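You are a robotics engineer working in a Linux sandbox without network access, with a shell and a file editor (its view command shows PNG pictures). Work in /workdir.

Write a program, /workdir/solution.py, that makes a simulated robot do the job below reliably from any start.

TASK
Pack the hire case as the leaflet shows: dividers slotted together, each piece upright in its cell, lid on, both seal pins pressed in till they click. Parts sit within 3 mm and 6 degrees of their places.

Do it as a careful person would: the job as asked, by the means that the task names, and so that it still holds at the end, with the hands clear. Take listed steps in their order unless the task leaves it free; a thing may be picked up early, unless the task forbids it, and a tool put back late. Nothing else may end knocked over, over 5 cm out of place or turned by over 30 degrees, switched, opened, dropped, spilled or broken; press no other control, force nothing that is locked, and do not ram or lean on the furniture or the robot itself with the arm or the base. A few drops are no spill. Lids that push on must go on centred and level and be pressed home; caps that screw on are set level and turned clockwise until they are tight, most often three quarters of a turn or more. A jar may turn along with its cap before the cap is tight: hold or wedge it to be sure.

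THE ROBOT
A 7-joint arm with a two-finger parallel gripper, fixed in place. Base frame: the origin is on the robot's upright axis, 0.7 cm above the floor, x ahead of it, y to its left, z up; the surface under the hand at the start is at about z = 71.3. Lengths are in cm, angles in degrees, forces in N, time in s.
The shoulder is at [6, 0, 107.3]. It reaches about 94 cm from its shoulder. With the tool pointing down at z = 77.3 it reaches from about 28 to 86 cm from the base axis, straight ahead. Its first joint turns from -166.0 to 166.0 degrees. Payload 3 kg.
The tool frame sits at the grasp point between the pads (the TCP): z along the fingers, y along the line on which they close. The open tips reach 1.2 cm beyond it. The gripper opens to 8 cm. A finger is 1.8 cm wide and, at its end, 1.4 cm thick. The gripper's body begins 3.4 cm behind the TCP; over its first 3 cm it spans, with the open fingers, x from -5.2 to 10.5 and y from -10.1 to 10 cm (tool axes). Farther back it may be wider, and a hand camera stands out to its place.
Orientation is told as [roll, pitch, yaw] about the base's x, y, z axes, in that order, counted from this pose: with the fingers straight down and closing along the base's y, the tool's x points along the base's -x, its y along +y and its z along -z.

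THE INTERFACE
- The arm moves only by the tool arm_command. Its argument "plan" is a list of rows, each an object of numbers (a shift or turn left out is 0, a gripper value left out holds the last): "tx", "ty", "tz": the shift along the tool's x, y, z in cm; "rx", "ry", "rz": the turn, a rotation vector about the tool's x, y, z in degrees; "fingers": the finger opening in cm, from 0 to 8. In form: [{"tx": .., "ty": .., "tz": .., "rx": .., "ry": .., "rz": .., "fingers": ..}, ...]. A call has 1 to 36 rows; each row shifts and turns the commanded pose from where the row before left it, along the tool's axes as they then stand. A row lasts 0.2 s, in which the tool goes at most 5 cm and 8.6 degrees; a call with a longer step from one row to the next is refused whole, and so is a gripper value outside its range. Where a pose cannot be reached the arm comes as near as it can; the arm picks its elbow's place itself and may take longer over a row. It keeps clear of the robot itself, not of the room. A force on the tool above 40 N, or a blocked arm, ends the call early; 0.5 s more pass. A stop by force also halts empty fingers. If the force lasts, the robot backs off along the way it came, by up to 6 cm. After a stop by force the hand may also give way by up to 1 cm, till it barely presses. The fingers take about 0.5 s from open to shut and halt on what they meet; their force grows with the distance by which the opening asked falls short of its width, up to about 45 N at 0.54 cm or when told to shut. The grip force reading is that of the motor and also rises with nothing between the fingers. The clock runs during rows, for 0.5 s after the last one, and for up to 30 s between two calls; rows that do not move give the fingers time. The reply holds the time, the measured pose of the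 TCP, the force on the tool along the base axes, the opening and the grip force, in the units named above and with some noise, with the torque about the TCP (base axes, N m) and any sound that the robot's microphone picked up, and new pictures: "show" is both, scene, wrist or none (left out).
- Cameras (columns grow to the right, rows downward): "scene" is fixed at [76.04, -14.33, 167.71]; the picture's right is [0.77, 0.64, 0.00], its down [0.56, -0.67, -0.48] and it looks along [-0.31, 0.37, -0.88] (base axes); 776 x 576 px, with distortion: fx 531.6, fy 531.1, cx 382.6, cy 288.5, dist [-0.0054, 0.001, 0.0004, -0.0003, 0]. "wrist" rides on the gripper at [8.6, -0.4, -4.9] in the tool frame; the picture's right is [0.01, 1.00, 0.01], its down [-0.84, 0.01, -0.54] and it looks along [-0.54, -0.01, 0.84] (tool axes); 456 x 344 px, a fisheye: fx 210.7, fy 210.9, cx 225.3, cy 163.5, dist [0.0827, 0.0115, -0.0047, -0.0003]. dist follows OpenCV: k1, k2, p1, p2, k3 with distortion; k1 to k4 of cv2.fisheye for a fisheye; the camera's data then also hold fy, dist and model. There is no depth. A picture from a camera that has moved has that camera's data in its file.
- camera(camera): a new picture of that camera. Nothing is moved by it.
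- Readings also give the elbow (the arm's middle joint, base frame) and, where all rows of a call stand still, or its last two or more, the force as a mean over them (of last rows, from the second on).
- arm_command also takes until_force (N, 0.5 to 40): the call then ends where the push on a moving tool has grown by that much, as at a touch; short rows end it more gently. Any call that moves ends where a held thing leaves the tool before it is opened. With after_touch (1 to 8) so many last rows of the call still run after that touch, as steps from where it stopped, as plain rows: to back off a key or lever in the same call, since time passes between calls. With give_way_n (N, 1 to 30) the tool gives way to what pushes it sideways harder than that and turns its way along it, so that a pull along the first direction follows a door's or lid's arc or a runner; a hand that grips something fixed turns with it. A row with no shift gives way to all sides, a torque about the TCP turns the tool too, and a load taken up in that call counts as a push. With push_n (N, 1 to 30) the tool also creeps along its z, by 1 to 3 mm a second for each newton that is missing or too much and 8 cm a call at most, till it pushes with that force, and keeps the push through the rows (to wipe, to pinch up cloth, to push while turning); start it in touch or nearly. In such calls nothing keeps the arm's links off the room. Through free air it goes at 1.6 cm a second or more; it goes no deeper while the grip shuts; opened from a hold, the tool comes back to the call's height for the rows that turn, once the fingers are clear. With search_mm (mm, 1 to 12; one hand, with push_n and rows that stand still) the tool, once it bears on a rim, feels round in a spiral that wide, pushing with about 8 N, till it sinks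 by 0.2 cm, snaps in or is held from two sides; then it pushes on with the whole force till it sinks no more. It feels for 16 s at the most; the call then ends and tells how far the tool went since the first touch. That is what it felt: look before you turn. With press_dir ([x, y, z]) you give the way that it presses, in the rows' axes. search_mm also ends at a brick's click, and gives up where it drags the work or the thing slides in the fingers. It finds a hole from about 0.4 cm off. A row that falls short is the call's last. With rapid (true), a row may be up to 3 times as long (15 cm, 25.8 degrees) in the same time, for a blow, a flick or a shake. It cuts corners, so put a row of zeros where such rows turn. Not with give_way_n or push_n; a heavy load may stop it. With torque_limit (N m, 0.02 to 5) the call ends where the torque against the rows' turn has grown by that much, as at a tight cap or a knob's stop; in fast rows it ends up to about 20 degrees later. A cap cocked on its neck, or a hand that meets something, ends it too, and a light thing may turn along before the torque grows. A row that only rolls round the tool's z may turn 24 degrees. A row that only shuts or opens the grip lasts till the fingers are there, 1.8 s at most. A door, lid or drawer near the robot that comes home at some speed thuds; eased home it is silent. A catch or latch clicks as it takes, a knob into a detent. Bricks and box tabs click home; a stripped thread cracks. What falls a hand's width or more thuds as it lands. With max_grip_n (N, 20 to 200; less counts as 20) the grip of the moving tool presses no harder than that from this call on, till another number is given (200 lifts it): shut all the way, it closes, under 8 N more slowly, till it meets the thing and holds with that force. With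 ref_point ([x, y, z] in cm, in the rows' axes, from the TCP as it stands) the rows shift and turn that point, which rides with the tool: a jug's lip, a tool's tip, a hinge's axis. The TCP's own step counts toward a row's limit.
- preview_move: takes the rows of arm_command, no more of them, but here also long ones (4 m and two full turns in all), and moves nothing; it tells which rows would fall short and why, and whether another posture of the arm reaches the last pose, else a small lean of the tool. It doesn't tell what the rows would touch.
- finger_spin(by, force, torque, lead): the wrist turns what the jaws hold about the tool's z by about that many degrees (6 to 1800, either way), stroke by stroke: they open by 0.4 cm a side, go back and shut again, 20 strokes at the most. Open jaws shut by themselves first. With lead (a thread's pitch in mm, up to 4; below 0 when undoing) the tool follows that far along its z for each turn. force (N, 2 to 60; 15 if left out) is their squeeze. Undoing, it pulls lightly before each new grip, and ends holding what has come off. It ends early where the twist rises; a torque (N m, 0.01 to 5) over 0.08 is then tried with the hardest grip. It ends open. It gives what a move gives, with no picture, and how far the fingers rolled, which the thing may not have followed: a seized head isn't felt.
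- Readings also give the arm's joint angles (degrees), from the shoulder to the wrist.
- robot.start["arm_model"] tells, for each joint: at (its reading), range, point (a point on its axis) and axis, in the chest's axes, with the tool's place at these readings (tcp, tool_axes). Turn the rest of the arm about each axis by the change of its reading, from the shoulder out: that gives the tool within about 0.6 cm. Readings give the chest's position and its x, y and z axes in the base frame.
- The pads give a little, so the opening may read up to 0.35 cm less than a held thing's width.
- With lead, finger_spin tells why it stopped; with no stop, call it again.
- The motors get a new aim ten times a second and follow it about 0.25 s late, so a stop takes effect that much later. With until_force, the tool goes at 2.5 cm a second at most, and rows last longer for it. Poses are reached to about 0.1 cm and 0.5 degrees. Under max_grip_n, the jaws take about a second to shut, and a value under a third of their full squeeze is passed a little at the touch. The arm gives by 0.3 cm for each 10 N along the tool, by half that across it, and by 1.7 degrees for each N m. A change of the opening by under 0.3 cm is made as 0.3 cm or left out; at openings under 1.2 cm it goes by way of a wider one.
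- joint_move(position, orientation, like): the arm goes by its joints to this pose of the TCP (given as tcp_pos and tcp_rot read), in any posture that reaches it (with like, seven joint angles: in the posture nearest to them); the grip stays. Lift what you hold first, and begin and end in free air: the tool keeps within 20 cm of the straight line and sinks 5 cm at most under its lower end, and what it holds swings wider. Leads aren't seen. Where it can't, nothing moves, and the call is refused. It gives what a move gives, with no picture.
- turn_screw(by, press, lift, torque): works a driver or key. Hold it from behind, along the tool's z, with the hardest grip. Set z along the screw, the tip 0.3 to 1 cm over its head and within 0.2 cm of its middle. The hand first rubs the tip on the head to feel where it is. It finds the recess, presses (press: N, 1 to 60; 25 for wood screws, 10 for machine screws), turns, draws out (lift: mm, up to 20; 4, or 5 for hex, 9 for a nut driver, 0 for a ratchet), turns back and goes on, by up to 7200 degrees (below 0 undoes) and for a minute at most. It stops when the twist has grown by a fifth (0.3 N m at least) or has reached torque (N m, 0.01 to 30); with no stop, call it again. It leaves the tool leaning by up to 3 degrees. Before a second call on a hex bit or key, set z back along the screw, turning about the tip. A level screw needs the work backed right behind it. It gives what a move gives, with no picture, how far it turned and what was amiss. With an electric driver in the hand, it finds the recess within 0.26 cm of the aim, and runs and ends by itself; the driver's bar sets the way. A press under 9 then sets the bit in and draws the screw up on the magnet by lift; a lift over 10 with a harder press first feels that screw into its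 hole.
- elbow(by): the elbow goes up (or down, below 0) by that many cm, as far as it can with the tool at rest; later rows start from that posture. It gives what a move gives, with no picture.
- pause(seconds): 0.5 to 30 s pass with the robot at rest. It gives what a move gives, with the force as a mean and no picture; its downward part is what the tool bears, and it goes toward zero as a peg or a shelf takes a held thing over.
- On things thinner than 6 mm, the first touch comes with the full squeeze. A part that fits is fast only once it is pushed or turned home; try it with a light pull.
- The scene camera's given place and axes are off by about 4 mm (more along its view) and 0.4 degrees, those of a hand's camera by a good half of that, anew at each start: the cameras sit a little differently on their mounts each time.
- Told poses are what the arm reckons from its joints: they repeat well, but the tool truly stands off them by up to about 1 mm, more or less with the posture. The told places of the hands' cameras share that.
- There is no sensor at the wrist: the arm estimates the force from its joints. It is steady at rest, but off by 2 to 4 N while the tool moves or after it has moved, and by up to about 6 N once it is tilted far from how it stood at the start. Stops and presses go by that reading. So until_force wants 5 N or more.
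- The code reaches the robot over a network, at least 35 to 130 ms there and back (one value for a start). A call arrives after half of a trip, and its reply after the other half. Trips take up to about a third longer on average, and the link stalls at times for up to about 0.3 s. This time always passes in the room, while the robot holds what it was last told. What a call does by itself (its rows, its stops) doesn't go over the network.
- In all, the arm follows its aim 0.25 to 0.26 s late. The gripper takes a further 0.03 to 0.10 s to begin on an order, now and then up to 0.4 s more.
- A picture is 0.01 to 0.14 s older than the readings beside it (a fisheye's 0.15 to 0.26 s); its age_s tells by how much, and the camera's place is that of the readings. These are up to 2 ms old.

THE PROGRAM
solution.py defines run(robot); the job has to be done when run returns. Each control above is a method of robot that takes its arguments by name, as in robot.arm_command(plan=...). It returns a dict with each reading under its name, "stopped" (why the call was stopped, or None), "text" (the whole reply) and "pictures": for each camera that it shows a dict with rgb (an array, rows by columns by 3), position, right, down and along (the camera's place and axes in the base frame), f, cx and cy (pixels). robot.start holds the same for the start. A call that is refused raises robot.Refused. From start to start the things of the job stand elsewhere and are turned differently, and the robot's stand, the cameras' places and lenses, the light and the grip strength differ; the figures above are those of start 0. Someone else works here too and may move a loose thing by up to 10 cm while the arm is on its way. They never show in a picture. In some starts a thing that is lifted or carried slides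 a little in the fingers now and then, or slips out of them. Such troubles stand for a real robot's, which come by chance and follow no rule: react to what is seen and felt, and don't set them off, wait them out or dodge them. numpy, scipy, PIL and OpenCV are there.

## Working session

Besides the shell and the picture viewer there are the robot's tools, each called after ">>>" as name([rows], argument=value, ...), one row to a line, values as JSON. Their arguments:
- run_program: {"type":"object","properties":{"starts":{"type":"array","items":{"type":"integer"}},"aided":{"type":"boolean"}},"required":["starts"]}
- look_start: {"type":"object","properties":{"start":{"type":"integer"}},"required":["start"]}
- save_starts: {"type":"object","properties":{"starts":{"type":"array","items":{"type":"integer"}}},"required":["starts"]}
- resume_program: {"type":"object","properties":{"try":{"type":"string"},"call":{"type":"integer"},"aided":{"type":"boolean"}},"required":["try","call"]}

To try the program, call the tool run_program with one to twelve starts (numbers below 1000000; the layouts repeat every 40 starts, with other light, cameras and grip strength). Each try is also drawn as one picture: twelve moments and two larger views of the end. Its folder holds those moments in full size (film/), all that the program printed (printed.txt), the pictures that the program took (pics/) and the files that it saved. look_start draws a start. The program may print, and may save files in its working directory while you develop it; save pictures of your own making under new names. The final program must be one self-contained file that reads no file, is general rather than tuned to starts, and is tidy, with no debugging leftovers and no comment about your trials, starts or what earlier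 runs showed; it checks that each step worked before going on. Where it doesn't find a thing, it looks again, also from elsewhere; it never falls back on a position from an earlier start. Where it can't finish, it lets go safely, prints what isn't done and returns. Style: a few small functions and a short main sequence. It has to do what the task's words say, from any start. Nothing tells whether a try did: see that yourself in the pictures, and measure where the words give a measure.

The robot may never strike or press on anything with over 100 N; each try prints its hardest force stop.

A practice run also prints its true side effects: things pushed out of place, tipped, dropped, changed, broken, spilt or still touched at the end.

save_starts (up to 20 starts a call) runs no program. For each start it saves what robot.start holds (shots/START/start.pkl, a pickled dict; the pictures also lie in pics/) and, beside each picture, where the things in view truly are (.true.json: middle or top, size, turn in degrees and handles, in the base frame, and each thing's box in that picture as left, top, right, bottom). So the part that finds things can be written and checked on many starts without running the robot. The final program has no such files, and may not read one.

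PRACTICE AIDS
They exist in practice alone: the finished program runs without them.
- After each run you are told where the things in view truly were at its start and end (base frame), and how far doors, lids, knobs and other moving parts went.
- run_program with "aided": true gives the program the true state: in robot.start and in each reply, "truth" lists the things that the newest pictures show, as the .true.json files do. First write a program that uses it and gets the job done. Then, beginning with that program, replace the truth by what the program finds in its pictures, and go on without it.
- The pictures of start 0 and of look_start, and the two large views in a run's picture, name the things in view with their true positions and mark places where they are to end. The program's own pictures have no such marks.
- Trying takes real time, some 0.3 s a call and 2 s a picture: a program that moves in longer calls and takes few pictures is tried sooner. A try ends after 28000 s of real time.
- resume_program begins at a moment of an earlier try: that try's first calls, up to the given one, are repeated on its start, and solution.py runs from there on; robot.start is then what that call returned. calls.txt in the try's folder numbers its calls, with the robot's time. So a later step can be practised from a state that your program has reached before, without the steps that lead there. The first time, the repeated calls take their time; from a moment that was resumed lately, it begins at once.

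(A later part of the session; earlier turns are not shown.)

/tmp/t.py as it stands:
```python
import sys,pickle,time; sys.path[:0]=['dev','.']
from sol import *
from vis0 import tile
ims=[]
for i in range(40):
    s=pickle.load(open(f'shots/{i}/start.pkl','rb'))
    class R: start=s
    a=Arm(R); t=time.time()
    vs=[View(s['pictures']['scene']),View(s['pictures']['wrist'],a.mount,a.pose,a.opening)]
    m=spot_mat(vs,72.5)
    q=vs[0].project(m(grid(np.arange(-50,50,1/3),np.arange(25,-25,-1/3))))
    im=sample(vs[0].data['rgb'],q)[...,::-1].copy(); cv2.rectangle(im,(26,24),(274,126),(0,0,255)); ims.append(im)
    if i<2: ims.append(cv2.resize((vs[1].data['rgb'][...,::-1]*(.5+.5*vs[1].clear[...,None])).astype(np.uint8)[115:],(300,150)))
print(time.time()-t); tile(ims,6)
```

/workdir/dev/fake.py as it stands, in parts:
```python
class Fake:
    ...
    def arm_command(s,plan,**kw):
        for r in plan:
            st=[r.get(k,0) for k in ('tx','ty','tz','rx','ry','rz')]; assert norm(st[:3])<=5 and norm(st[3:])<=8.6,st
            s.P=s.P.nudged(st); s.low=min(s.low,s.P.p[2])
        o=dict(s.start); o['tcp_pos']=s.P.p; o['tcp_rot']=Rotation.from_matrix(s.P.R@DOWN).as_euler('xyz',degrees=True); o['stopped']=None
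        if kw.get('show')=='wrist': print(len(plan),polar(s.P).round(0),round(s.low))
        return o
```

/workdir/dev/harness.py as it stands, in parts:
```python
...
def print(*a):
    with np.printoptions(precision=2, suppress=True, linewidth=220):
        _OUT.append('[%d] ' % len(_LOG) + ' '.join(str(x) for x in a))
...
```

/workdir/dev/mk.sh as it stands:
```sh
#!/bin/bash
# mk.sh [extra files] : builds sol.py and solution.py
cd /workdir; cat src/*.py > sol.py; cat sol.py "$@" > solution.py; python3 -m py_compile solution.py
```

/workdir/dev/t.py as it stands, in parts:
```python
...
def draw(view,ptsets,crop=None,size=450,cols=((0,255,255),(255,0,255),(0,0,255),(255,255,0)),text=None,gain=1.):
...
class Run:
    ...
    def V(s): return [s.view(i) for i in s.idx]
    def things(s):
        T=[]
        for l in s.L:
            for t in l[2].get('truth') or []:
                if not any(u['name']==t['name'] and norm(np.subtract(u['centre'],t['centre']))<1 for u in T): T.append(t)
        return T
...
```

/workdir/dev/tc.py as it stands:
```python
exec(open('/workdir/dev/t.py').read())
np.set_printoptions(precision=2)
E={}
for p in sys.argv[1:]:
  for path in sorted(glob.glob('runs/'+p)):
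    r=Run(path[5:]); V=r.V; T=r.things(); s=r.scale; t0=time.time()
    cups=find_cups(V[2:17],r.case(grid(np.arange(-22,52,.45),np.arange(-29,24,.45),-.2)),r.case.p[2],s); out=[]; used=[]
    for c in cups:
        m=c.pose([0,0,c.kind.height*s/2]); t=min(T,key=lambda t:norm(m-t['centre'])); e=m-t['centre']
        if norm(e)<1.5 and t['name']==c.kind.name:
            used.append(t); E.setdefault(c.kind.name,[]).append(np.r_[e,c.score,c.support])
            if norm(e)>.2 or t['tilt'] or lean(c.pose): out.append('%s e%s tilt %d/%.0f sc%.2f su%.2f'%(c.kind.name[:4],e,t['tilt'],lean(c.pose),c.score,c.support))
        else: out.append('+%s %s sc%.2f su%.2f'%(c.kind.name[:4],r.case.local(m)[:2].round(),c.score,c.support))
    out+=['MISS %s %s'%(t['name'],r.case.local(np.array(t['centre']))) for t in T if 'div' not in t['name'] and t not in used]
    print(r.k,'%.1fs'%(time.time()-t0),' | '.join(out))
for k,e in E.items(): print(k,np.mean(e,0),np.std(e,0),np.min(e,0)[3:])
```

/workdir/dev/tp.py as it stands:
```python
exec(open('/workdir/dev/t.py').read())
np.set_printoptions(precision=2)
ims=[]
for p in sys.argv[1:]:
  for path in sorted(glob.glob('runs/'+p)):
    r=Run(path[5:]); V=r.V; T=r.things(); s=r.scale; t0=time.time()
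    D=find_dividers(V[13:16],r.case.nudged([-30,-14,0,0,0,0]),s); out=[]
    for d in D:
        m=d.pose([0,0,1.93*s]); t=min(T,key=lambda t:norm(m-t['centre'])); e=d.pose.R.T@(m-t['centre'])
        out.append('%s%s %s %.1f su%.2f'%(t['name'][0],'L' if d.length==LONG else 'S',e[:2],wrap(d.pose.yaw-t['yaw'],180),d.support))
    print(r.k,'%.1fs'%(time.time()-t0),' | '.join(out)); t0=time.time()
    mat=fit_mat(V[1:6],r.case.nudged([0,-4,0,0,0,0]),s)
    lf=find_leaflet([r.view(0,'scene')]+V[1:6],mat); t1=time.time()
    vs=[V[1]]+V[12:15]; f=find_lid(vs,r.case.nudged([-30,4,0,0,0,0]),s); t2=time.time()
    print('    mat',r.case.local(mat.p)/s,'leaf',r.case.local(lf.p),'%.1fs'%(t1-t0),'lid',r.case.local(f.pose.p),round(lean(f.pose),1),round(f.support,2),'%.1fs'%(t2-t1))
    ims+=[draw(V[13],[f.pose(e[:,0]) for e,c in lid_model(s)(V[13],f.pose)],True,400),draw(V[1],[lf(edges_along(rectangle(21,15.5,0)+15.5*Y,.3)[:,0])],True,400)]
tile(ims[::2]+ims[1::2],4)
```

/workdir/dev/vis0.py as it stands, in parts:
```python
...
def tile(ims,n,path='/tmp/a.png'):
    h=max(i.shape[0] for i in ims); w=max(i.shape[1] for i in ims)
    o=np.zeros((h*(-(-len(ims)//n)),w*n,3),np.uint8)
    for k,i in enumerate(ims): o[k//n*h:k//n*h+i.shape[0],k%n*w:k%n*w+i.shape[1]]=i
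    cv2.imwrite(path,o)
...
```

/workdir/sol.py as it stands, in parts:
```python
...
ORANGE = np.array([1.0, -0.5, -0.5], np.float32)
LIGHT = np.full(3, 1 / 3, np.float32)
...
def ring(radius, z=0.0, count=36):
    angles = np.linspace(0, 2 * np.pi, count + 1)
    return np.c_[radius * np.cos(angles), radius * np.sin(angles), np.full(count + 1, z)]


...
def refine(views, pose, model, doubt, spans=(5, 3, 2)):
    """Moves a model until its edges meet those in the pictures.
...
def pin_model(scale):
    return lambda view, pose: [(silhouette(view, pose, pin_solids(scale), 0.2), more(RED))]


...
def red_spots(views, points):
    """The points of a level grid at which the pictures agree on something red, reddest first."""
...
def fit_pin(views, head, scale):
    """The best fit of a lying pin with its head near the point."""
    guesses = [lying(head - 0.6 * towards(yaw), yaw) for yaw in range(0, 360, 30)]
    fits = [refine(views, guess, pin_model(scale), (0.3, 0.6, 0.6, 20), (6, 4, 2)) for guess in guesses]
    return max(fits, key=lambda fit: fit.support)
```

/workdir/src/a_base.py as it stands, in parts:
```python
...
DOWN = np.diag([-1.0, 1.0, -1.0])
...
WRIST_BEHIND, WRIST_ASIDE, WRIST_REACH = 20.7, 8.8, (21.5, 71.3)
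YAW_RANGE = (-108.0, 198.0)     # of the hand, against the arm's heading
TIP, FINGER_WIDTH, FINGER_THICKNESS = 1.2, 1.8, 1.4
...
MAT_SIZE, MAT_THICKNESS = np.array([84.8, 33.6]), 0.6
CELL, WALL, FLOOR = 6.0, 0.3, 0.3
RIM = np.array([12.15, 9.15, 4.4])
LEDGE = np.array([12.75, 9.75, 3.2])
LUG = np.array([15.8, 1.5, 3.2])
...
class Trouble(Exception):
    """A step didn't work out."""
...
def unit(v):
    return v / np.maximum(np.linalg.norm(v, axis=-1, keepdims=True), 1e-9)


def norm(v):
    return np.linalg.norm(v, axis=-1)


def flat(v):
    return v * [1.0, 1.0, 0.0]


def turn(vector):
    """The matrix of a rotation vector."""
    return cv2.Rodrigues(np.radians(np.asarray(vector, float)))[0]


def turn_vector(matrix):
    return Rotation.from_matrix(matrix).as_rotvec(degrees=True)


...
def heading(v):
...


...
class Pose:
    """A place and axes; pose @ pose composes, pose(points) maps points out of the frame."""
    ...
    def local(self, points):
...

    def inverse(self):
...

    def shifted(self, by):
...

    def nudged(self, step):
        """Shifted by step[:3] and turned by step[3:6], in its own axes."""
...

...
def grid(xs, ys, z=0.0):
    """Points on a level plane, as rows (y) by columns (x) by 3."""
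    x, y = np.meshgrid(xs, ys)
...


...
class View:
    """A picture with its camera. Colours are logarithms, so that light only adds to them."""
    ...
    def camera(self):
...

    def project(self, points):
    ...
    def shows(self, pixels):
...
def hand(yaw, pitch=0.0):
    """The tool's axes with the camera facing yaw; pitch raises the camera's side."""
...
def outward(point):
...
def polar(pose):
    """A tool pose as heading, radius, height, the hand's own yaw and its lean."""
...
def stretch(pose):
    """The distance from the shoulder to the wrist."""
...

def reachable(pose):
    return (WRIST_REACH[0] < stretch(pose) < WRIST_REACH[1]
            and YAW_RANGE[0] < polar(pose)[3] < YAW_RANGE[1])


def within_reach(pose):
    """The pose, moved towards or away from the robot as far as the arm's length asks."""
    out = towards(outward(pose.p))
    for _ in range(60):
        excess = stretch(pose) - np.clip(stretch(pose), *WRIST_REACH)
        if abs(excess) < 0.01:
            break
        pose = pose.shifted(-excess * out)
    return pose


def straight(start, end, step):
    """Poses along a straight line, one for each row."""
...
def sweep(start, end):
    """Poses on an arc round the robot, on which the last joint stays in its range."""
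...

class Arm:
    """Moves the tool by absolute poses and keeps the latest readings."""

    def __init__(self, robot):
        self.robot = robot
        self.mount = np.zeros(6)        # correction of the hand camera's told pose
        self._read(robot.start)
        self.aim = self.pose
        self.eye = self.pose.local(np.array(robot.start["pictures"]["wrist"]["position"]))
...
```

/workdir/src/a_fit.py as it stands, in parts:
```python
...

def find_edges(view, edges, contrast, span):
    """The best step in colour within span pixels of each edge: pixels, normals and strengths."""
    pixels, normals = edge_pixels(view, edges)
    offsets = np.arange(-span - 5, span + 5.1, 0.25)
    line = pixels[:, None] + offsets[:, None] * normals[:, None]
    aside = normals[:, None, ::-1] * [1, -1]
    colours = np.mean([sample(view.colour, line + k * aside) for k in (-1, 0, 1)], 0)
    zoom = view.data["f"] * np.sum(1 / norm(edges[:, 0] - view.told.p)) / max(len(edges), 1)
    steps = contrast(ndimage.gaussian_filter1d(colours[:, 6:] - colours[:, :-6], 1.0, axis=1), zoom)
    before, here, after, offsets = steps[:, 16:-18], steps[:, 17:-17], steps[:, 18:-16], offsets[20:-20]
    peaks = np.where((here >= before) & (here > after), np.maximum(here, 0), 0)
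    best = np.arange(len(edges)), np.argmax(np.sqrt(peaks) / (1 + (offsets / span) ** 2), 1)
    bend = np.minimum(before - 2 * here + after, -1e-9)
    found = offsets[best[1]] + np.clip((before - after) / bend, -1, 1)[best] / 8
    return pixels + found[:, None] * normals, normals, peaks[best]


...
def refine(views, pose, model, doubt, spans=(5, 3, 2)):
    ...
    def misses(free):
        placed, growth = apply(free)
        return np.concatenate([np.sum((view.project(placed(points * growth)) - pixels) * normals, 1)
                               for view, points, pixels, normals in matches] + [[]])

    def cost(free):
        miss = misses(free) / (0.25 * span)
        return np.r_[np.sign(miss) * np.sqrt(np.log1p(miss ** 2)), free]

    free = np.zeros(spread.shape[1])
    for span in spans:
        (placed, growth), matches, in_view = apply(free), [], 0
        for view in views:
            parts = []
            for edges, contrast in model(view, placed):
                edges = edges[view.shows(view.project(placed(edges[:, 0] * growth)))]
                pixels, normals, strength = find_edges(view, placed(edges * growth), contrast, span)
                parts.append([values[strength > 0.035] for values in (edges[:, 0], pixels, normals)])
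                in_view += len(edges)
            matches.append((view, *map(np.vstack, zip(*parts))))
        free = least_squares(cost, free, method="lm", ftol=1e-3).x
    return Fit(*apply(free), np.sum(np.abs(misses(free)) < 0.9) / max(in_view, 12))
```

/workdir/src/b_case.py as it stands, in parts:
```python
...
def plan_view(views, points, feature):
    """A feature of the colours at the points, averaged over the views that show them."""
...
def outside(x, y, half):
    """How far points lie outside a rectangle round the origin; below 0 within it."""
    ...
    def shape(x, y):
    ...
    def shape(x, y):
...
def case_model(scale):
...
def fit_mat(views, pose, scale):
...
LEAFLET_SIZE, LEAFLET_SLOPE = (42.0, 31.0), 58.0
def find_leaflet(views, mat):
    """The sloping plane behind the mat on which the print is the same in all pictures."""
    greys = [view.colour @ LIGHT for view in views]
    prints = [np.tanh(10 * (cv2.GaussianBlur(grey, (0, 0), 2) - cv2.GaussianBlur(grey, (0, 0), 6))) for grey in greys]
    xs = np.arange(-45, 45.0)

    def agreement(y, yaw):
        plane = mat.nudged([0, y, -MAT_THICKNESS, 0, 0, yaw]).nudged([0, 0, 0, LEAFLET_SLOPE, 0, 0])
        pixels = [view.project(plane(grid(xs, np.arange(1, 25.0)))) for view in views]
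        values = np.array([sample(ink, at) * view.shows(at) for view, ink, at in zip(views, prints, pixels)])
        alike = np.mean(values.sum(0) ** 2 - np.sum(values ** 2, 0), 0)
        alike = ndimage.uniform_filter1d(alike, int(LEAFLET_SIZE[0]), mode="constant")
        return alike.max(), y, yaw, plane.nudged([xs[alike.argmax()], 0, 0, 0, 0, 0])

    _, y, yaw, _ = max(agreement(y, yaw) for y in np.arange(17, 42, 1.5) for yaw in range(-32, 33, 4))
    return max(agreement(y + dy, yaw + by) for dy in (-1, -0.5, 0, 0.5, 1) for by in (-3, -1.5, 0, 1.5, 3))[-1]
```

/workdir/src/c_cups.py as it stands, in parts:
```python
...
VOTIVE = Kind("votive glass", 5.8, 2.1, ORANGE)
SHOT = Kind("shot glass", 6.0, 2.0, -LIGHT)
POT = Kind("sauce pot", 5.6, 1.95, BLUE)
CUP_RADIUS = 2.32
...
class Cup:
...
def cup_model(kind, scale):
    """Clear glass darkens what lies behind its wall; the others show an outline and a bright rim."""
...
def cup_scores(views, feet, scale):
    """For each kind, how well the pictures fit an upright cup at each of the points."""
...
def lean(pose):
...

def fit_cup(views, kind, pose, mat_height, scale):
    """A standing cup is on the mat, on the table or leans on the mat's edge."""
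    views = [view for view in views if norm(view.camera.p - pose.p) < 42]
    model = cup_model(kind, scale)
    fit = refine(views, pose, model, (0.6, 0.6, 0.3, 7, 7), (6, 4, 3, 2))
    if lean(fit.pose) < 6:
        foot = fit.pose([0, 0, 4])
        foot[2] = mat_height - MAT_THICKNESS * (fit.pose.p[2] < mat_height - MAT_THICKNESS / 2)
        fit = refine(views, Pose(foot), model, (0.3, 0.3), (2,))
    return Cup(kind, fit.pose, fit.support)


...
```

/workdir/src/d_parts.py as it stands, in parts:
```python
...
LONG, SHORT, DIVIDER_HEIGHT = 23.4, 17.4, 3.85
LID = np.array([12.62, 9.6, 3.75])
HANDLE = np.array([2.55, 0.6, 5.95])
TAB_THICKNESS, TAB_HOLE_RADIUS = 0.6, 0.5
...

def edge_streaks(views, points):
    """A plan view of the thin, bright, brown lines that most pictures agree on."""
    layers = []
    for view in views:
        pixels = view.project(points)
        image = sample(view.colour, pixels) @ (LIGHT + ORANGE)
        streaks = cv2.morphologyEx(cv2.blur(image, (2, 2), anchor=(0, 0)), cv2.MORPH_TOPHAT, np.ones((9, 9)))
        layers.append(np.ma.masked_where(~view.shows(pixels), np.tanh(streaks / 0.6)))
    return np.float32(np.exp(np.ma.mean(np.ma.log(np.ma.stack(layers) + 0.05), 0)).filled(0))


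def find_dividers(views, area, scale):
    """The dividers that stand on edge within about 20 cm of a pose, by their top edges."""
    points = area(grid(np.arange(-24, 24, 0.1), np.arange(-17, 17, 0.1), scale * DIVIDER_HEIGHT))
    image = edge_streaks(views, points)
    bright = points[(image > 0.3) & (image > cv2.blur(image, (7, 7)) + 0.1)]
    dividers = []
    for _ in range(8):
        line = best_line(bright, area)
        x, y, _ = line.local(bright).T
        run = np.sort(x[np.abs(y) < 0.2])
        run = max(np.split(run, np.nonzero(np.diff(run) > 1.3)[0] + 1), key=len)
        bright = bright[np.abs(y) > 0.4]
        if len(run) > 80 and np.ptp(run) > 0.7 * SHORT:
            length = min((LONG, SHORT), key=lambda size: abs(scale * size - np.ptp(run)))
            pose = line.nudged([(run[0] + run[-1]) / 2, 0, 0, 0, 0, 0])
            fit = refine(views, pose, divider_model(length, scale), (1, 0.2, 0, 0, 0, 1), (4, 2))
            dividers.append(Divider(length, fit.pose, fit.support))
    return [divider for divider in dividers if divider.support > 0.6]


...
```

View /tmp/a.png

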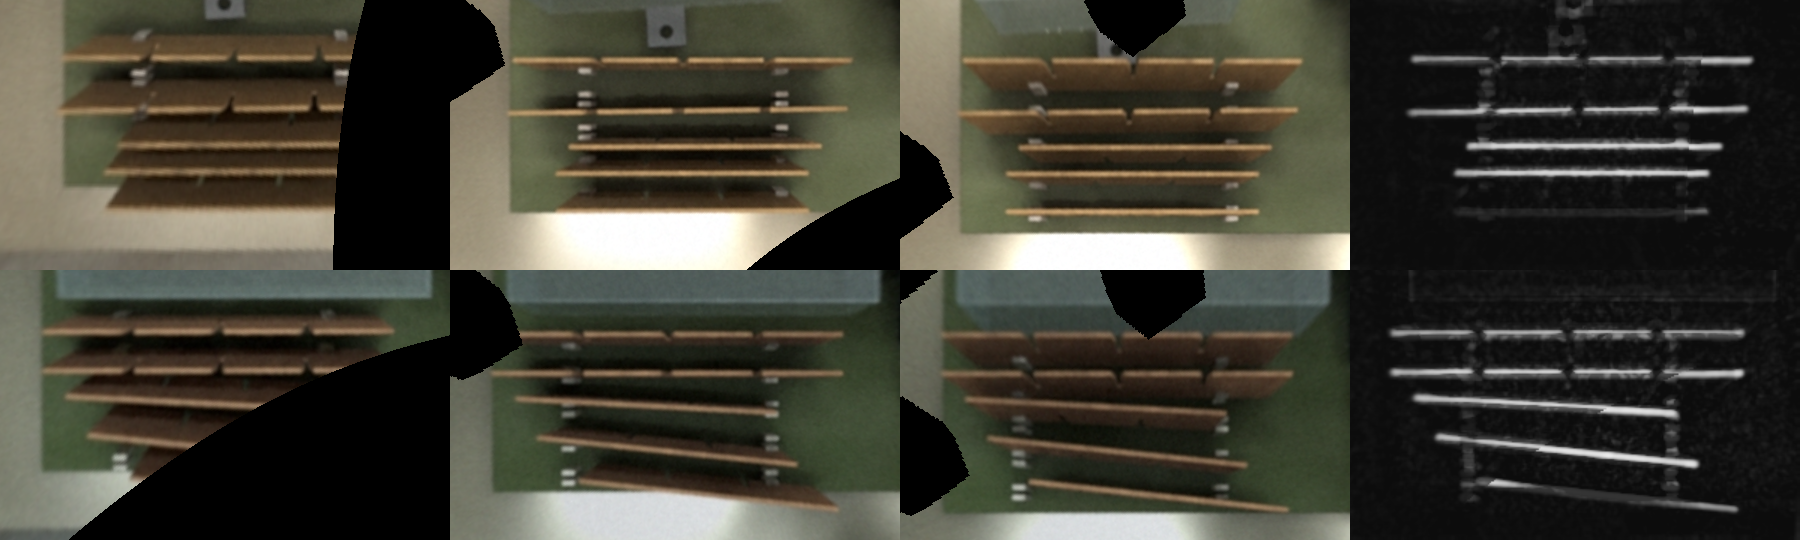

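```bash
cd /workdir && python3 - <<'E'
s=open('src/d_parts.py').read()
a=s.index('def edge_streaks'); b=s.index('def find_dividers')
s=s[:a]+'''def streaks(colours, shown):
    """Thin, bright, brown lines."""
    image = cv2.GaussianBlur(colours @ (LIGHT + ORANGE), (0, 0), 0.6)
    return np.tanh(cv2.morphologyEx(image, cv2.MORPH_TOPHAT, np.ones((9, 9))) / 0.6)


'''+s[b:].replace("image = edge_streaks(views, points)","image = plan_view(views, points, streaks)").replace("(image > 0.3) & (image > cv2.blur(image, (7, 7)) + 0.1)","(image > 0.25) & (image > 1.25 * cv2.blur(image, (7, 7)))").replace("divider.support > 0.6","divider.support > 0.4")
open('src/d_parts.py','w').write(s)

s=open('src/b_case.py').read()
s=s.replace('''    greys = [view.colour @ LIGHT for view in views]
    prints = [np.tanh(10 * (cv2.GaussianBlur(grey, (0, 0), 2) - cv2.GaussianBlur(grey, (0, 0), 6))) for grey in greys]
''','''    marks = [np.tanh(3 * cv2.morphologyEx(view.colour @ LIGHT, cv2.MORPH_BLACKHAT, np.ones((9, 9)))) for view in views]
    prints = [cv2.GaussianBlur(mark, (0, 0), 2) - cv2.GaussianBlur(mark, (0, 0), 7) for mark in marks]
''').replace("np.arange(1, 25.0)","np.arange(5, 31.0)").replace("np.arange(17, 42, 1.5) for yaw in range(-32, 33, 4)","np.arange(17, 42, 1.2) for yaw in range(-32, 33, 4)")
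open('src/b_case.py','w').write(s)

s=open('src/c_cups.py').read()
a=s.index('def fit_cup')
s=s[:a]+'''def past_mat(point, mat, scale):
    return outside(*mat.local(point).T[:2], scale * MAT_SIZE / 2)


def on_ground(point, mat, scale):
    """The point on the mat or the table below this one."""
    return flat(point) + (mat.p[2] - MAT_THICKNESS * (past_mat(point, mat, scale) > 0)) * Z


def nearest_views(views, point, count):
    showing = [view for view in views if view.shows(view.project(point))] or views
    return sorted(showing, key=lambda view: norm(view.camera.p - point))[:count]


def fit_cup(views, kind, pose, mat, scale):
    """A standing cup is on the mat or on the table, or it leans on the mat's edge."""
    views, model = nearest_views(views, pose([0, 0, 3]), 4), cup_model(kind, scale)
    fit = refine(views, pose, model, (0.6, 0.6, 0.3, 7, 7), (6, 4, 3, 2))
    if lean(fit.pose) < 5 or not -0.8 < past_mat(fit.pose.p, mat, scale) < 2.6:
        foot = on_ground(fit.pose([0, 0, 4]), mat, scale)
        fit = refine(views, Pose(foot), model, (0.3, 0.3), (3, 2))
    return Cup(kind, fit.pose, fit.support)


def apart(cup, point):
    return norm(flat(cup.pose([0, 0, 3]) - point))


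def find_cups(views, feet, mat, scale):
    """The standing cups over a grid of points, the plainest first."""
    scores = cup_scores(views, feet.reshape(-1, 3), scale).reshape((3,) + feet.shape[:2])
    cups = []
    for kind, score, least in zip((VOTIVE, POT, SHOT), scores, (0.3, 0.3, 0.17)):
        peaks = (score == ndimage.maximum_filter(score, 7)) & (score > least)
        for foot in feet[peaks][np.argsort(-score[peaks])][:60]:
            if all(apart(cup, foot) > 3.6 for cup in cups):
                cup = fit_cup(views, kind, Pose(foot), mat, scale)
                if cup.support > 0.36 and all(apart(other, cup.pose([0, 0, 3])) > 3.8 for other in cups):
                    cups.append(cup)
    return sorted(cups, key=lambda cup: -cup.support)
'''
open('src/c_cups.py','w').write(s)
s=open('dev/tc.py').read()
s=s.replace("np.arange(-22,52,.45),np.arange(-29,24,.45),-.2)),r.case.p[2],s)","np.arange(-22,50,.45),np.arange(-27,24,.45),-.2)),fit_mat(V[1:6],r.case.nudged([0,-4,0,0,0,0]),s),s)").replace("c.score","0").replace(" or t['tilt'] or lean(c.pose)"," or abs(t['tilt']-lean(c.pose))>2")
open('dev/tc.py','w').write(s)

s=open('src/a_base.py').read()
a=s.index('def reachable'); b=s.index('def within_reach')
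s=s[:a]+'''def strain(pose):
    """How awkward a pose is for the arm: 0 in the middle of its ranges, infinite beyond them."""
    yaw, length = polar(pose)[3], stretch(pose)
    if not WRIST_REACH[0] < length < WRIST_REACH[1]:
        return np.inf
    return max(YAW_RANGE[0] - yaw, yaw - YAW_RANGE[1], 0) / 10 + abs(yaw - np.mean(YAW_RANGE)) / 400


'''+s[b:]
s=s.replace("YAW_RANGE = (-108.0, 198.0)     # of the hand, against the arm's heading","YAW_RANGE = (-95.0, 185.0)      # in which the hand turns easily, against the arm's heading")
a=s.index('class Arm')
s=s[:a]+'''def rows_through(poses):
    steps = [a.inverse() @ b for a, b in zip(poses, poses[1:])]
    return [dict(zip(("tx", "ty", "tz", "rx", "ry", "rz"), map(float, [*step.p, *turn_vector(step.R)])))
            for step in steps]


class Arm:
    """Moves the tool by absolute poses and keeps the latest readings."""

    def __init__(self, robot):
        self.robot = robot
        self.mount = np.zeros(6)        # correction of the hand camera's told pose
        self._read(robot.start)
        self.aim = self.pose
        self.eye = self.pose.local(np.array(robot.start["pictures"]["wrist"]["position"]))

    def _read(self, reply):
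        self.reply, self.opening = reply, reply["width"]
        turned = Rotation.from_euler("xyz", reply["tcp_rot"], degrees=True).as_matrix()
        self.pose = Pose(np.array(reply["tcp_pos"], float), turned @ DOWN)

    def view(self):
        return View(self.reply["pictures"]["wrist"], self.mount, self.pose, self.opening)

    def follow(self, poses, fingers=None, show="none", until_force=None):
        """Runs through the poses. Returns False where a touch, as asked for, ended that early."""
        guard = {"until_force": until_force} if until_force else {}
        for first in range(0, len(poses), 36):
            start, part = self.aim, poses[first:first + 36]
            rows = rows_through([start] + part)
            if fingers is not None:
                rows[0]["fingers"] = float(np.clip(fingers, 0, 8))
            self._read(self.robot.arm_command(plan=rows, show="none" if poses[first + 36:] else show, **guard))
            self.aim, stopped = part[-1], self.reply["stopped"] or ""
            if "as much as was asked" in stopped:
                way = unit(self.aim.p - start.p)
                self.aim = self.aim.shifted((self.pose.p - self.aim.p) @ way * way)
                return False
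            if stopped or "out of reach" in self.reply["text"]:
                self.aim = self.pose
                raise Trouble(stopped or "a pose is out of reach")
        return True

    def grip(self, opening):
        self.follow([self.aim] * 3, fingers=opening)

    def feel(self, pose, force=7, step=0.5):
        """Goes slowly towards the pose. Returns whether it got there without meeting anything."""
        return self.follow(straight(self.aim, pose, step), until_force=force)

    def route(self, pose, height):
        """Poses that lead up to the height, across and down to the pose."""
        if norm(flat(pose.p - self.aim.p)) < 1.5 and norm(turn_vector(self.aim.R.T @ pose.R)) < 5:
            return straight(self.aim, pose, 2.5)
        up = within_reach(self.aim.shifted(max(height - self.aim.p[2], 0) * Z))
        over = within_reach(pose.shifted(max(height - pose.p[2], 0) * Z))
        return straight(self.aim, up, 2.5) + sweep(up, over) + straight(over, pose, 2.0)

    def can_follow(self, poses):
        knots = poses[::-(len(poses) // 36 + 1)][::-1]
        return "would fall short" not in self.robot.preview_move(plan=rows_through([self.aim] + knots))

    def vantages(self, target, distance, yaw, slant):
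        """Poses whose camera looks down on the target, those nearest to the yaw and slant first."""
        for extra, aside, ahead in product((0, 8, -8, 16, -16, 24, 32, 40), (0, 30, -30), (28, 38, 18)):
            facing = outward(target) + yaw + aside
            ray = turn(facing * Z) @ turn(-(slant + extra) * Y) @ -Z
            axes = hand(facing, ahead - slant - extra)
            yield Pose(target - distance * ray - axes @ self.eye, axes)
'''
open('src/a_base.py','w').write(s)
E
cat > src/e_bench.py <<'E'


# ---------------------------------------------------------------- keeping clear of things

TRAVEL_HEIGHT = 15.0


@dataclass
class Grasp:
    pose: Pose
    opening: float
    cost: float = 0.0
    thing: object = None


def hand_boxes(opening):
    """The hand as boxes in the tool's frame, by their ranges in x, y and z; the fingers' come first."""
    inner = opening / 2
    finger = [(0.9, FINGER_THICKNESS, (-0.5, TIP)), (1.0, 1.8, (-1.2, -0.5)), (1.1, 2.3, (-2, -1.2)), (1.1, 2.7, (-3.7, -2))]
    boxes = [[(-half, half), sorted([side * inner, side * (inner + thick)]), zs]
             for half, thick, zs in finger for side in (-1, 1)]
    return np.array(boxes + [[(-2.2, 2.2), (-10.1, 10.1), (-5, -3.6)], [(-3.2, 3.2), (-10.1, 10.1), (-11, -5)],
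                             [(-5.3, 11.4), (-2.5, 2.5), (-11, -5.1)], [(-5.5, 5.5), (-5.5, 5.5), (-28, -11)]])


def clearance(pose, opening, cloud, ground):
    """The least gap between the hand and the points or the ground; its body is given extra room."""
    boxes = hand_boxes(opening)
    points = pose.local(cloud[norm(cloud - pose([0, 0, -8])) < 23])
    out = np.abs(points[:, None] - boxes.mean(2)) - np.ptp(boxes, axis=2) / 2
    gaps = np.min(norm(out.clip(0)) + out.max(2).clip(None, 0), 0, initial=9.0)
    lowest = pose.p[2] + np.sum(np.min(boxes * pose.R[2, :, None], 2), 1)
    return np.min(np.minimum(gaps, lowest - ground + 0.3) - 0.4 * (np.arange(len(boxes)) >= 8))


def block_cloud(x, y, z):
    """Points on the sides and the top of a block that stands round the origin."""
    xs, ys = (np.linspace(-half, half, int(half / 0.3) + 2) for half in (x, y))
    top = grid(xs, ys, z)
    border = np.vstack([top[0], top[-1], top[:, 0], top[:, -1]])
    return np.vstack([top[::2, ::2].reshape(-1, 3)] + [border - drop * Z for drop in np.arange(0, z, 1.4)])


def cup_cloud(cup, scale):
    height = cup.kind.height
    rings = [ring(CUP_RADIUS, z, 24) for z in np.linspace(0.5, height, 5)] + [ring(1.0, height, 6)]
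    return cup.pose(scale * np.vstack(rings))


class Bench:
    """What is known of the things on the table, and the moves that keep clear of them."""

    def __init__(self, robot):
        self.arm = Arm(robot)
        self.scale, self.case_height = 1.0, RIM[2]
        self.mat = self.case = self.leaflet = self.lid = None
        self.dividers, self.cups = [], []       # those that aren't packed yet
        self.clutter = np.zeros((0, 3))         # points on the small things of the mat

    def obstacles(self):
        scale, parts = self.scale, [self.clutter]
        if self.case:
            parts += [self.case(scale * block_cloud(*size)) for size in ((*RIM[:2], self.case_height), LEDGE, LUG)]
        if self.lid:
            parts += [self.lid(scale * block_cloud(*size)) for size in (LID, HANDLE, (*LUG[:2], TAB_THICKNESS))]
        if self.leaflet:
            width, height = LEAFLET_SIZE
            parts += [self.leaflet(grid(np.arange(-1.5, width + 2) - width / 2, np.arange(height), 0.5).reshape(-1, 3))]
        parts += [d.pose(scale * block_cloud(d.length / 2, WALL / 2, DIVIDER_HEIGHT)) for d in self.dividers]
        return np.vstack(parts + [cup_cloud(cup, scale) for cup in self.cups])

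    def ground(self, point):
        return on_ground(point, self.mat, self.scale)

    def route(self, pose):
        """The lowest way to the pose on which the hand stays clear."""
        cloud = self.obstacles()
        for height in self.mat.p[2] + TRAVEL_HEIGHT + np.array([0, 5, 10, 16]):
            poses = self.arm.route(pose, height)
            if all(clearance(step, 8, cloud, 0) > 1 for step in poses if step.p[2] > height - 0.1):
                break
        return poses

    def go(self, pose, fingers=None):
        self.arm.follow(self.route(pose), fingers)

    def look_from(self, pose, fingers=None):
        self.arm.follow(self.route(pose) + [pose] * 2, fingers, show="wrist")
        return self.arm.view()

    def look_at(self, target, distance, yaw=0, slant=4):
        """A view of the target with open fingers; the yaw counts from the arm's heading."""
        cloud = self.obstacles()
        for pose in self.arm.vantages(target, distance, yaw, slant):
            if strain(pose) < 1.2 and clearance(pose, 8, cloud, self.mat.p[2] + 6) > 2:
                return self.look_from(pose, fingers=8)
        return self.look_from(within_reach(Pose(target + 28 * Z, hand(outward(target)))), fingers=8)

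    def choose(self, grasps, room, least=0.05):
        """The cheapest grasp that the arm can reach; less than room round the hand counts against it."""
        cloud, rated = self.obstacles(), []
        for cost, grasp in sorted(((g.cost + strain(g.pose), g) for g in grasps), key=lambda pair: pair[0]):
            if cost == np.inf or len(rated) >= 12 and cost > rated[11][0]:
                break
            gap = clearance(grasp.pose, grasp.opening, cloud, self.ground(grasp.pose.p)[2])
            if gap > least:
                rated = sorted(rated + [(cost + 4 * max(1 - gap / room, 0), grasp)], key=lambda pair: pair[0])
        for _, grasp in rated[:12]:
            if self.arm.can_follow(self.route(grasp.pose)):
                return grasp
        raise Trouble("the hand has no room")

    def above(self, pose, height=TRAVEL_HEIGHT):
        return within_reach(pose.shifted((self.mat.p[2] + height - pose.p[2]) * Z))

    def lower(self, pose):
        """Feels its way down to the pose, making up for the arm's lag on the last stretch."""
        arm = self.arm
        arm.follow(straight(arm.aim, pose.shifted(min(arm.aim.p[2] - pose.p[2], 9) * Z), 1.5))
        if not arm.feel(pose.shifted(2.5 * Z)):
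            return False
        return arm.feel(pose.shifted(0.7 * flat(arm.aim.p - arm.pose.p)), step=0.3)

    def take(self, grasp, width):
        """Closes on a thing of the given width and lifts it a little. Returns where the tool closed."""
        arm = self.arm
        arm.grip(grasp.opening)
        if not self.lower(grasp.pose) and arm.pose.p[2] > grasp.pose.p[2] + 0.35:
            raise Trouble("something is in the hand's way")
        arm.grip(0)
        closed = arm.pose
        if not 0.6 * width < arm.opening < 1.1 * width + 0.1:
            arm.grip(grasp.opening)
            raise Trouble("the fingers missed")
        return closed

    def release(self, opening):
        self.arm.grip(opening)
        self.arm.follow(straight(self.arm.aim, self.arm.aim.shifted(2.5 * Z), 0.7))

    def track_case(self, views):
        """Updates the case's pose. Returns whether the views show it where it was."""
        fit = refine(views, self.case, case_model(self.scale), (0.3, 0.3, 0, 0, 0, 1), (5, 3, 2))
        if fit.support > 0.45:
            self.case = fit.pose
        return fit.support > 0.45
E
dev/mk.sh; sed -i 's/V\[13:16\],r.case.nudged(\[-30,-14/V[14:16],r.case.nudged([-30,-14/' dev/tp.py; python3 dev/tp.py '010*' | grep -v mat; python3 dev/tc.py '010*'
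```

```text
0 0.3s lL [-0.07 -0.05] -0.1 su0.94 | lL [-0.07 -0.01] -0.1 su0.95 | sS [ 0.   -0.04] -0.0 su1.00 | sS [-0.02  0.01] -0.2 su0.95 | sS [-0.    0.05] 0.1 su0.72
1 0.3s lL [-0.03 -0.  ] 0.5 su0.96 | lL [-0.08  0.02] -0.4 su0.98 | sS [-0.01  0.03] 0.5 su0.99 | sS [-0.05  0.  ] 0.5 su1.00 | sS [-0.02  0.09] 0.5 su0.74
2 0.3s lL [0.   0.05] -0.1 su0.97 | lL [ 0.03 -0.02] -0.2 su0.95 | sS [0.05 0.05] -0.1 su0.99 | sS [-0.02  0.03] -0.3 su1.00 | sS [0.01 0.07] -0.2 su0.96
3 0.3s lL [ 0.03 -0.05] -0.1 su0.97 | lL [ 0.06 -0.04] -0.2 su0.97 | sS [0.03 0.03] -0.2 su1.00 | sS [0.06 0.04] -0.2 su1.00 | sS [ 0.03 -0.03] -0.2 su0.58
4 0.3s lL [-0.02 -0.1 ] -0.0 su0.97 | lL [ 0.02 -0.04] 0.2 su0.91 | sS [-0.02 -0.01] 0.3 su1.00 | sS [-0.07 -0.06] 0.4 su1.00 | sS [0.04 0.  ] 0.3 su0.60
5 0.3s lL [-0.05 -0.12] 0.0 su0.98 | lL [-0.04 -0.1 ] 0.0 su0.97 | sS [ 0.01 -0.02] -0.1 su0.95 | sS [-0.09 -0.07] 0.1 su1.00 | sS [-0.03 -0.07] -0.2 su0.74
6 0.2s lL [-0.02 -0.15] 0.3 su0.96 | lL [-0.01 -0.12] 0.3 su0.96 | sS [ 0.05 -0.05] 0.3 su1.00 | sS [ 0.03 -0.08] 0.3 su0.99
7 0.3s lL [-0.14 -0.03] -0.0 su0.96 | lL [-0.06  0.01] 0.5 su0.97 | sS [-0.03 -0.06] 0.5 su1.00 | sS [-0.03  0.01] 0.6 su0.61 | sS [ 0.   -0.08] 0.4 su0.96
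0 2.7s +sauc [37. 13.] sc0.00 su0.58 | MISS shot glass [ -5.99 -22.16   2.59]
1 2.9s +sauc [32. -1.] sc0.00 su0.73
2 2.4s +sauc [24. -9.] sc0.00 su0.77 | voti e[ 0.01 -0.04 -0.23] tilt 10/11 sc0.00 su0.67 | shot e[ 0.09  0.12 -0.  ] tilt 10/8 sc0.00 su0.44
3 2.3s +sauc [38. 12.] sc0.00 su0.47 | MISS shot glass [20.65 -1.52  3.1 ]
4 2.8s voti e[ 0.07  0.   -0.42] tilt 9/10 sc0.00 su0.65 | +sauc [42. -8.] sc0.00 su0.60
5 3.0s +sauc [ 28. -18.] sc0.00 su0.75 | sauc e[ 0.02 -0.12 -0.62] tilt 0/0 sc0.00 su0.40
6 2.2s +sauc [32. -2.] sc0.00 su0.81 | shot e[ 0.19  0.   -0.09] tilt 13/9 sc0.00 su0.49
7 2.6s +sauc [25. 12.] sc0.00 su0.59
sauce pot [ 0.02  0.03 -0.05  0.    0.64] [0.07 0.06 0.13 0.   0.09] [0.  0.4]
votive glass [ 0.    0.04 -0.03  0.    0.61] [0.06 0.06 0.09 0.   0.08] [0.   0.43]
shot glass [ 0.01  0.03 -0.01  0.    0.53] [0.07 0.04 0.04 0.   0.07] [0.   0.39]
```

```bash
cd /workdir && python3 - <<'E'
exec(open('/workdir/dev/t.py').read())
ims=[]
for k,uv in ((0,[-5.99,-22.16,-.3]),(3,[20.65,-1.52,0])):
    r=Run('010_start%d'%k); V=r.V; s=r.scale; p=r.case(uv); mat=fit_mat(V[1:6],r.case.nudged([0,-4,0,0,0,0]),s)
    print(min(r.things(),key=lambda t:norm(p-t['centre'])))
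    G=r.case(uv*np.array([1,1,0])+grid(np.arange(-2,2.1,.45),np.arange(-2,2.1,.45),-.2)).reshape(-1,3); sc=cup_scores(V[2:],G,s)[2]; print(sc.max(),r.case.local(G[sc.argmax()]))
    c=fit_cup(V[2:],SHOT,Pose(G[sc.argmax()]),mat,s); print(r.case.local(c.pose([0,0,3])),lean(c.pose),c.support)
    ims+=[draw(v,[c.pose(e[:,0]) for e,_ in cup_model(SHOT,s)(v,c.pose)],True,230) for v in nearest_views(V[2:],p+3*Z,4)]
tile(ims,8)
E
```

```text
{'name': 'shot glass', 'centre': [24.2, 20.6, 74.5], 'size': [4.5, 4.5, 5.8], 'yaw': -178.0, 'tilt': 10, 'foot_top_z': [71.1, 77.9]}
0.1818155316366491 [ -5.74 -21.91  -0.2 ]
[ -5.896 -22.184   2.726] 9.894253549922773 0.528169014084507
{'name': 'shot glass', 'centre': [54.1, 23.2, 75.1], 'size': [4.8, 4.8, 6.2], 'yaw': 179.0, 'tilt': 0, 'foot_top_z': [72.0, 78.2]}
0.38619709440632966 [20.9  -1.72 -0.2 ]
[20.779 -1.578  3.   ] 0.0 0.3387096774193548
```

View /tmp/a.png

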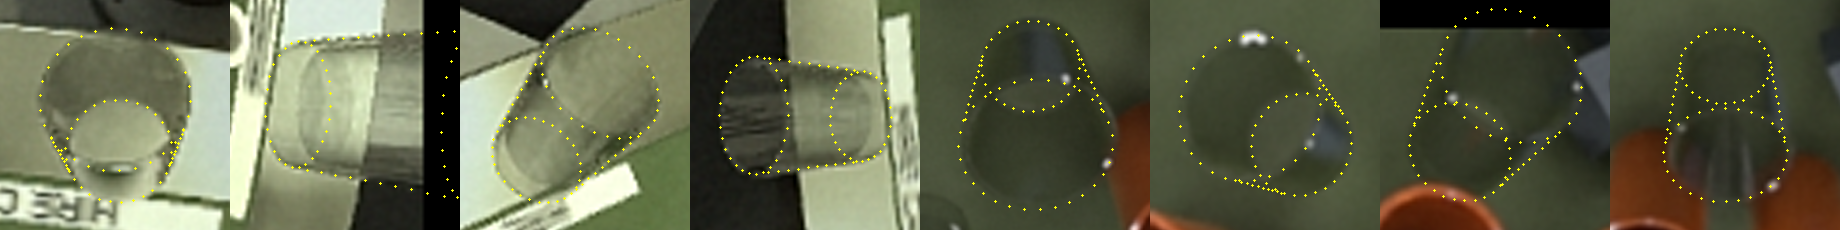

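```bash
cd /workdir && python3 - <<'E'
s=open('src/a_fit.py').read()
s=s.replace('''        return np.concatenate([np.sum((view.project(placed(points * growth)) - pixels) * normals, 1)
                               for view, points, pixels, normals in matches] + [[]])''','''        return np.concatenate([np.sum((view.project(placed(points * growth)) - pixels) * normals, 1)
                               for view, points, pixels, normals in matches])''')
s=s.replace('''            parts = []
            for edges, contrast in model(view, placed):''','''            parts, slack = [], np.clip(20 / norm(view.camera.p - placed.p), 1, 2)
            for edges, contrast in model(view, placed):''')
s=s.replace("contrast, span)\n                parts.append([values[strength > 0.035] for values in (edges[:, 0], pixels, normals)])","contrast, slack * span)\n                parts.append([values[strength > 0.03] for values in (edges[:, 0], pixels, normals / slack)])")
open('src/a_fit.py','w').write(s)
s=open('src/c_cups.py').read()
a=s.index('def find_cups')
s=s[:a]+'''def find_cups(views, feet, mat, scale):
    """The standing cups over a grid of points, the plainest first."""
    scores = cup_scores(views, feet.reshape(-1, 3), scale).reshape((3,) + feet.shape[:2])
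    found = []
    for kind, score, least in zip((VOTIVE, POT, SHOT), scores, (0.3, 0.3, 0.14)):
        peaks = (score == ndimage.maximum_filter(score, 7)) & (score > least)
        for value, foot in sorted(zip(score[peaks], feet[peaks]), key=lambda pair: -pair[0])[:100]:
            if all(apart(cup, foot) > 3.6 for cup in found if cup.support > 0.45):
                found.append(fit_cup(views, kind, Pose(foot), mat, scale))
                found[-1].support = 0.6 * found[-1].support + 0.4 * value
    cups = []
    for cup in sorted(found, key=lambda cup: -cup.support):
        if cup.support > 0.25 and all(apart(other, cup.pose([0, 0, 3])) > 3.8 for other in cups):
            cups.append(cup)
    return cups
'''
open('src/c_cups.py','w').write(s)
E
dev/mk.sh; sed -i 's/ sc%.2f//g; s/,0,c.support))/,c.support))/g' dev/tc.py; python3 dev/tc.py '010*'
```

```text
0 4.1s +sauc [37. 13.] su0.61
1 3.9s +sauc [32. -1.] su0.74 | +shot [13.  8.] su0.25
2 3.7s +sauc [24. -9.] su0.79 | voti e[ 0.01 -0.04 -0.23] tilt 10/11 su0.63 | shot e[0.12 0.18 0.05] tilt 10/7 su0.40
3 3.1s +sauc [38. 12.] su0.56
4 4.2s voti e[ 0.07  0.   -0.42] tilt 9/10 su0.65 | +sauc [42. -8.] su0.60
5 3.4s +sauc [ 28. -18.] su0.77 | sauc e[ 0.02 -0.12 -0.62] tilt 0/0 su0.57 | +shot [ 49. -13.] su0.25
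6 3.1s +sauc [32. -2.] su0.82 | shot e[ 0.2   0.02 -0.08] tilt 13/9 su0.42
7 3.5s +sauc [25. 12.] su0.61 | +sauc [41.  6.] su0.26 | +sauc [37. -2.] su0.26
sauce pot [ 0.02  0.03 -0.05  0.    0.67] [0.07 0.06 0.13 0.   0.08] [0.   0.52]
votive glass [ 0.    0.04 -0.03  0.    0.66] [0.06 0.06 0.09 0.   0.06] [0.   0.53]
shot glass [ 0.02  0.02 -0.01  0.    0.49] [0.07 0.06 0.04 0.   0.07] [0.   0.35]
```

```bash
cd /workdir && python3 - <<'E'
exec(open('/workdir/dev/t.py').read())
np.set_printoptions(precision=2)
for k in range(8):
    r=Run('010_start%d'%k); V=r.V; s=r.scale; mat=fit_mat(V[1:6],r.case.nudged([0,-4,0,0,0,0]),s); T=r.things(); t0=time.time(); out=[]
    for p in red_spots(V[1:],r.case(grid(np.arange(-50,50,.4),np.arange(-27,26,.4),.7))):
        if min(norm(flat(p-t['centre'])) for t in T if 'sh' not in t['name'][:4] or 'div' in t['name'])<4 or (r.case.local(p)[0]<-17 and -21<r.case.local(p)[1]<-6): continue
        vs=nearest_views(V[1:],p,4); f=fit_pin(vs,on_ground(p,mat,s)+Z,.965); g=refine(vs,f.pose,pin_model(.965),(.3,.3,.3,5,5,0,.1),(3,2,2))
        out.append('%s su%.2f g%.3f'%(r.case.local(g.pose.p),f.support,g.growth))
    print(k,round(s,3),'%.1fs'%(time.time()-t0),' | '.join(out))
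E
```

```text
0 0.966 0.8s [ 12.32 -17.73   1.  ] su0.97 g0.998 | [  7.36 -14.32   1.05] su0.96 g1.006
1 0.967 0.8s [ 13.52 -19.79   1.02] su0.83 g0.981 | [47.28 13.2   0.41] su0.25 g1.003
2 0.989 0.8s [-19.98 -23.08   0.49] su0.90 g0.964 | [  1.06 -19.45   0.96] su0.87 g1.002
3 1.033 1.2s [ 15.01 -19.27   1.04] su0.68 g1.058 | [ -0.98 -19.89   0.99] su0.81 g1.034 | [ 38.78 -22.05   1.37] su0.32 g0.989
4 0.971 0.9s [ 4.79 18.79  0.48] su0.92 g0.956 | [ 10.69 -23.93   0.38] su0.62 g0.903
5 1.003 1.2s [ -9.88 -13.26   1.  ] su0.76 g1.051 | [  6.97 -12.78   0.99] su0.77 g1.053 | [30.84 12.55  0.58] su0.26 g0.971
6 1.028 0.8s [ -9.56 -15.8    1.01] su0.79 g1.072 | [-16.89 -24.83   0.43] su0.92 g1.036
7 1.01 0.8s [-14.28 -12.67   1.14] su0.78 g1.056 | [-18.75 -24.23   0.53] su0.87 g0.976
```

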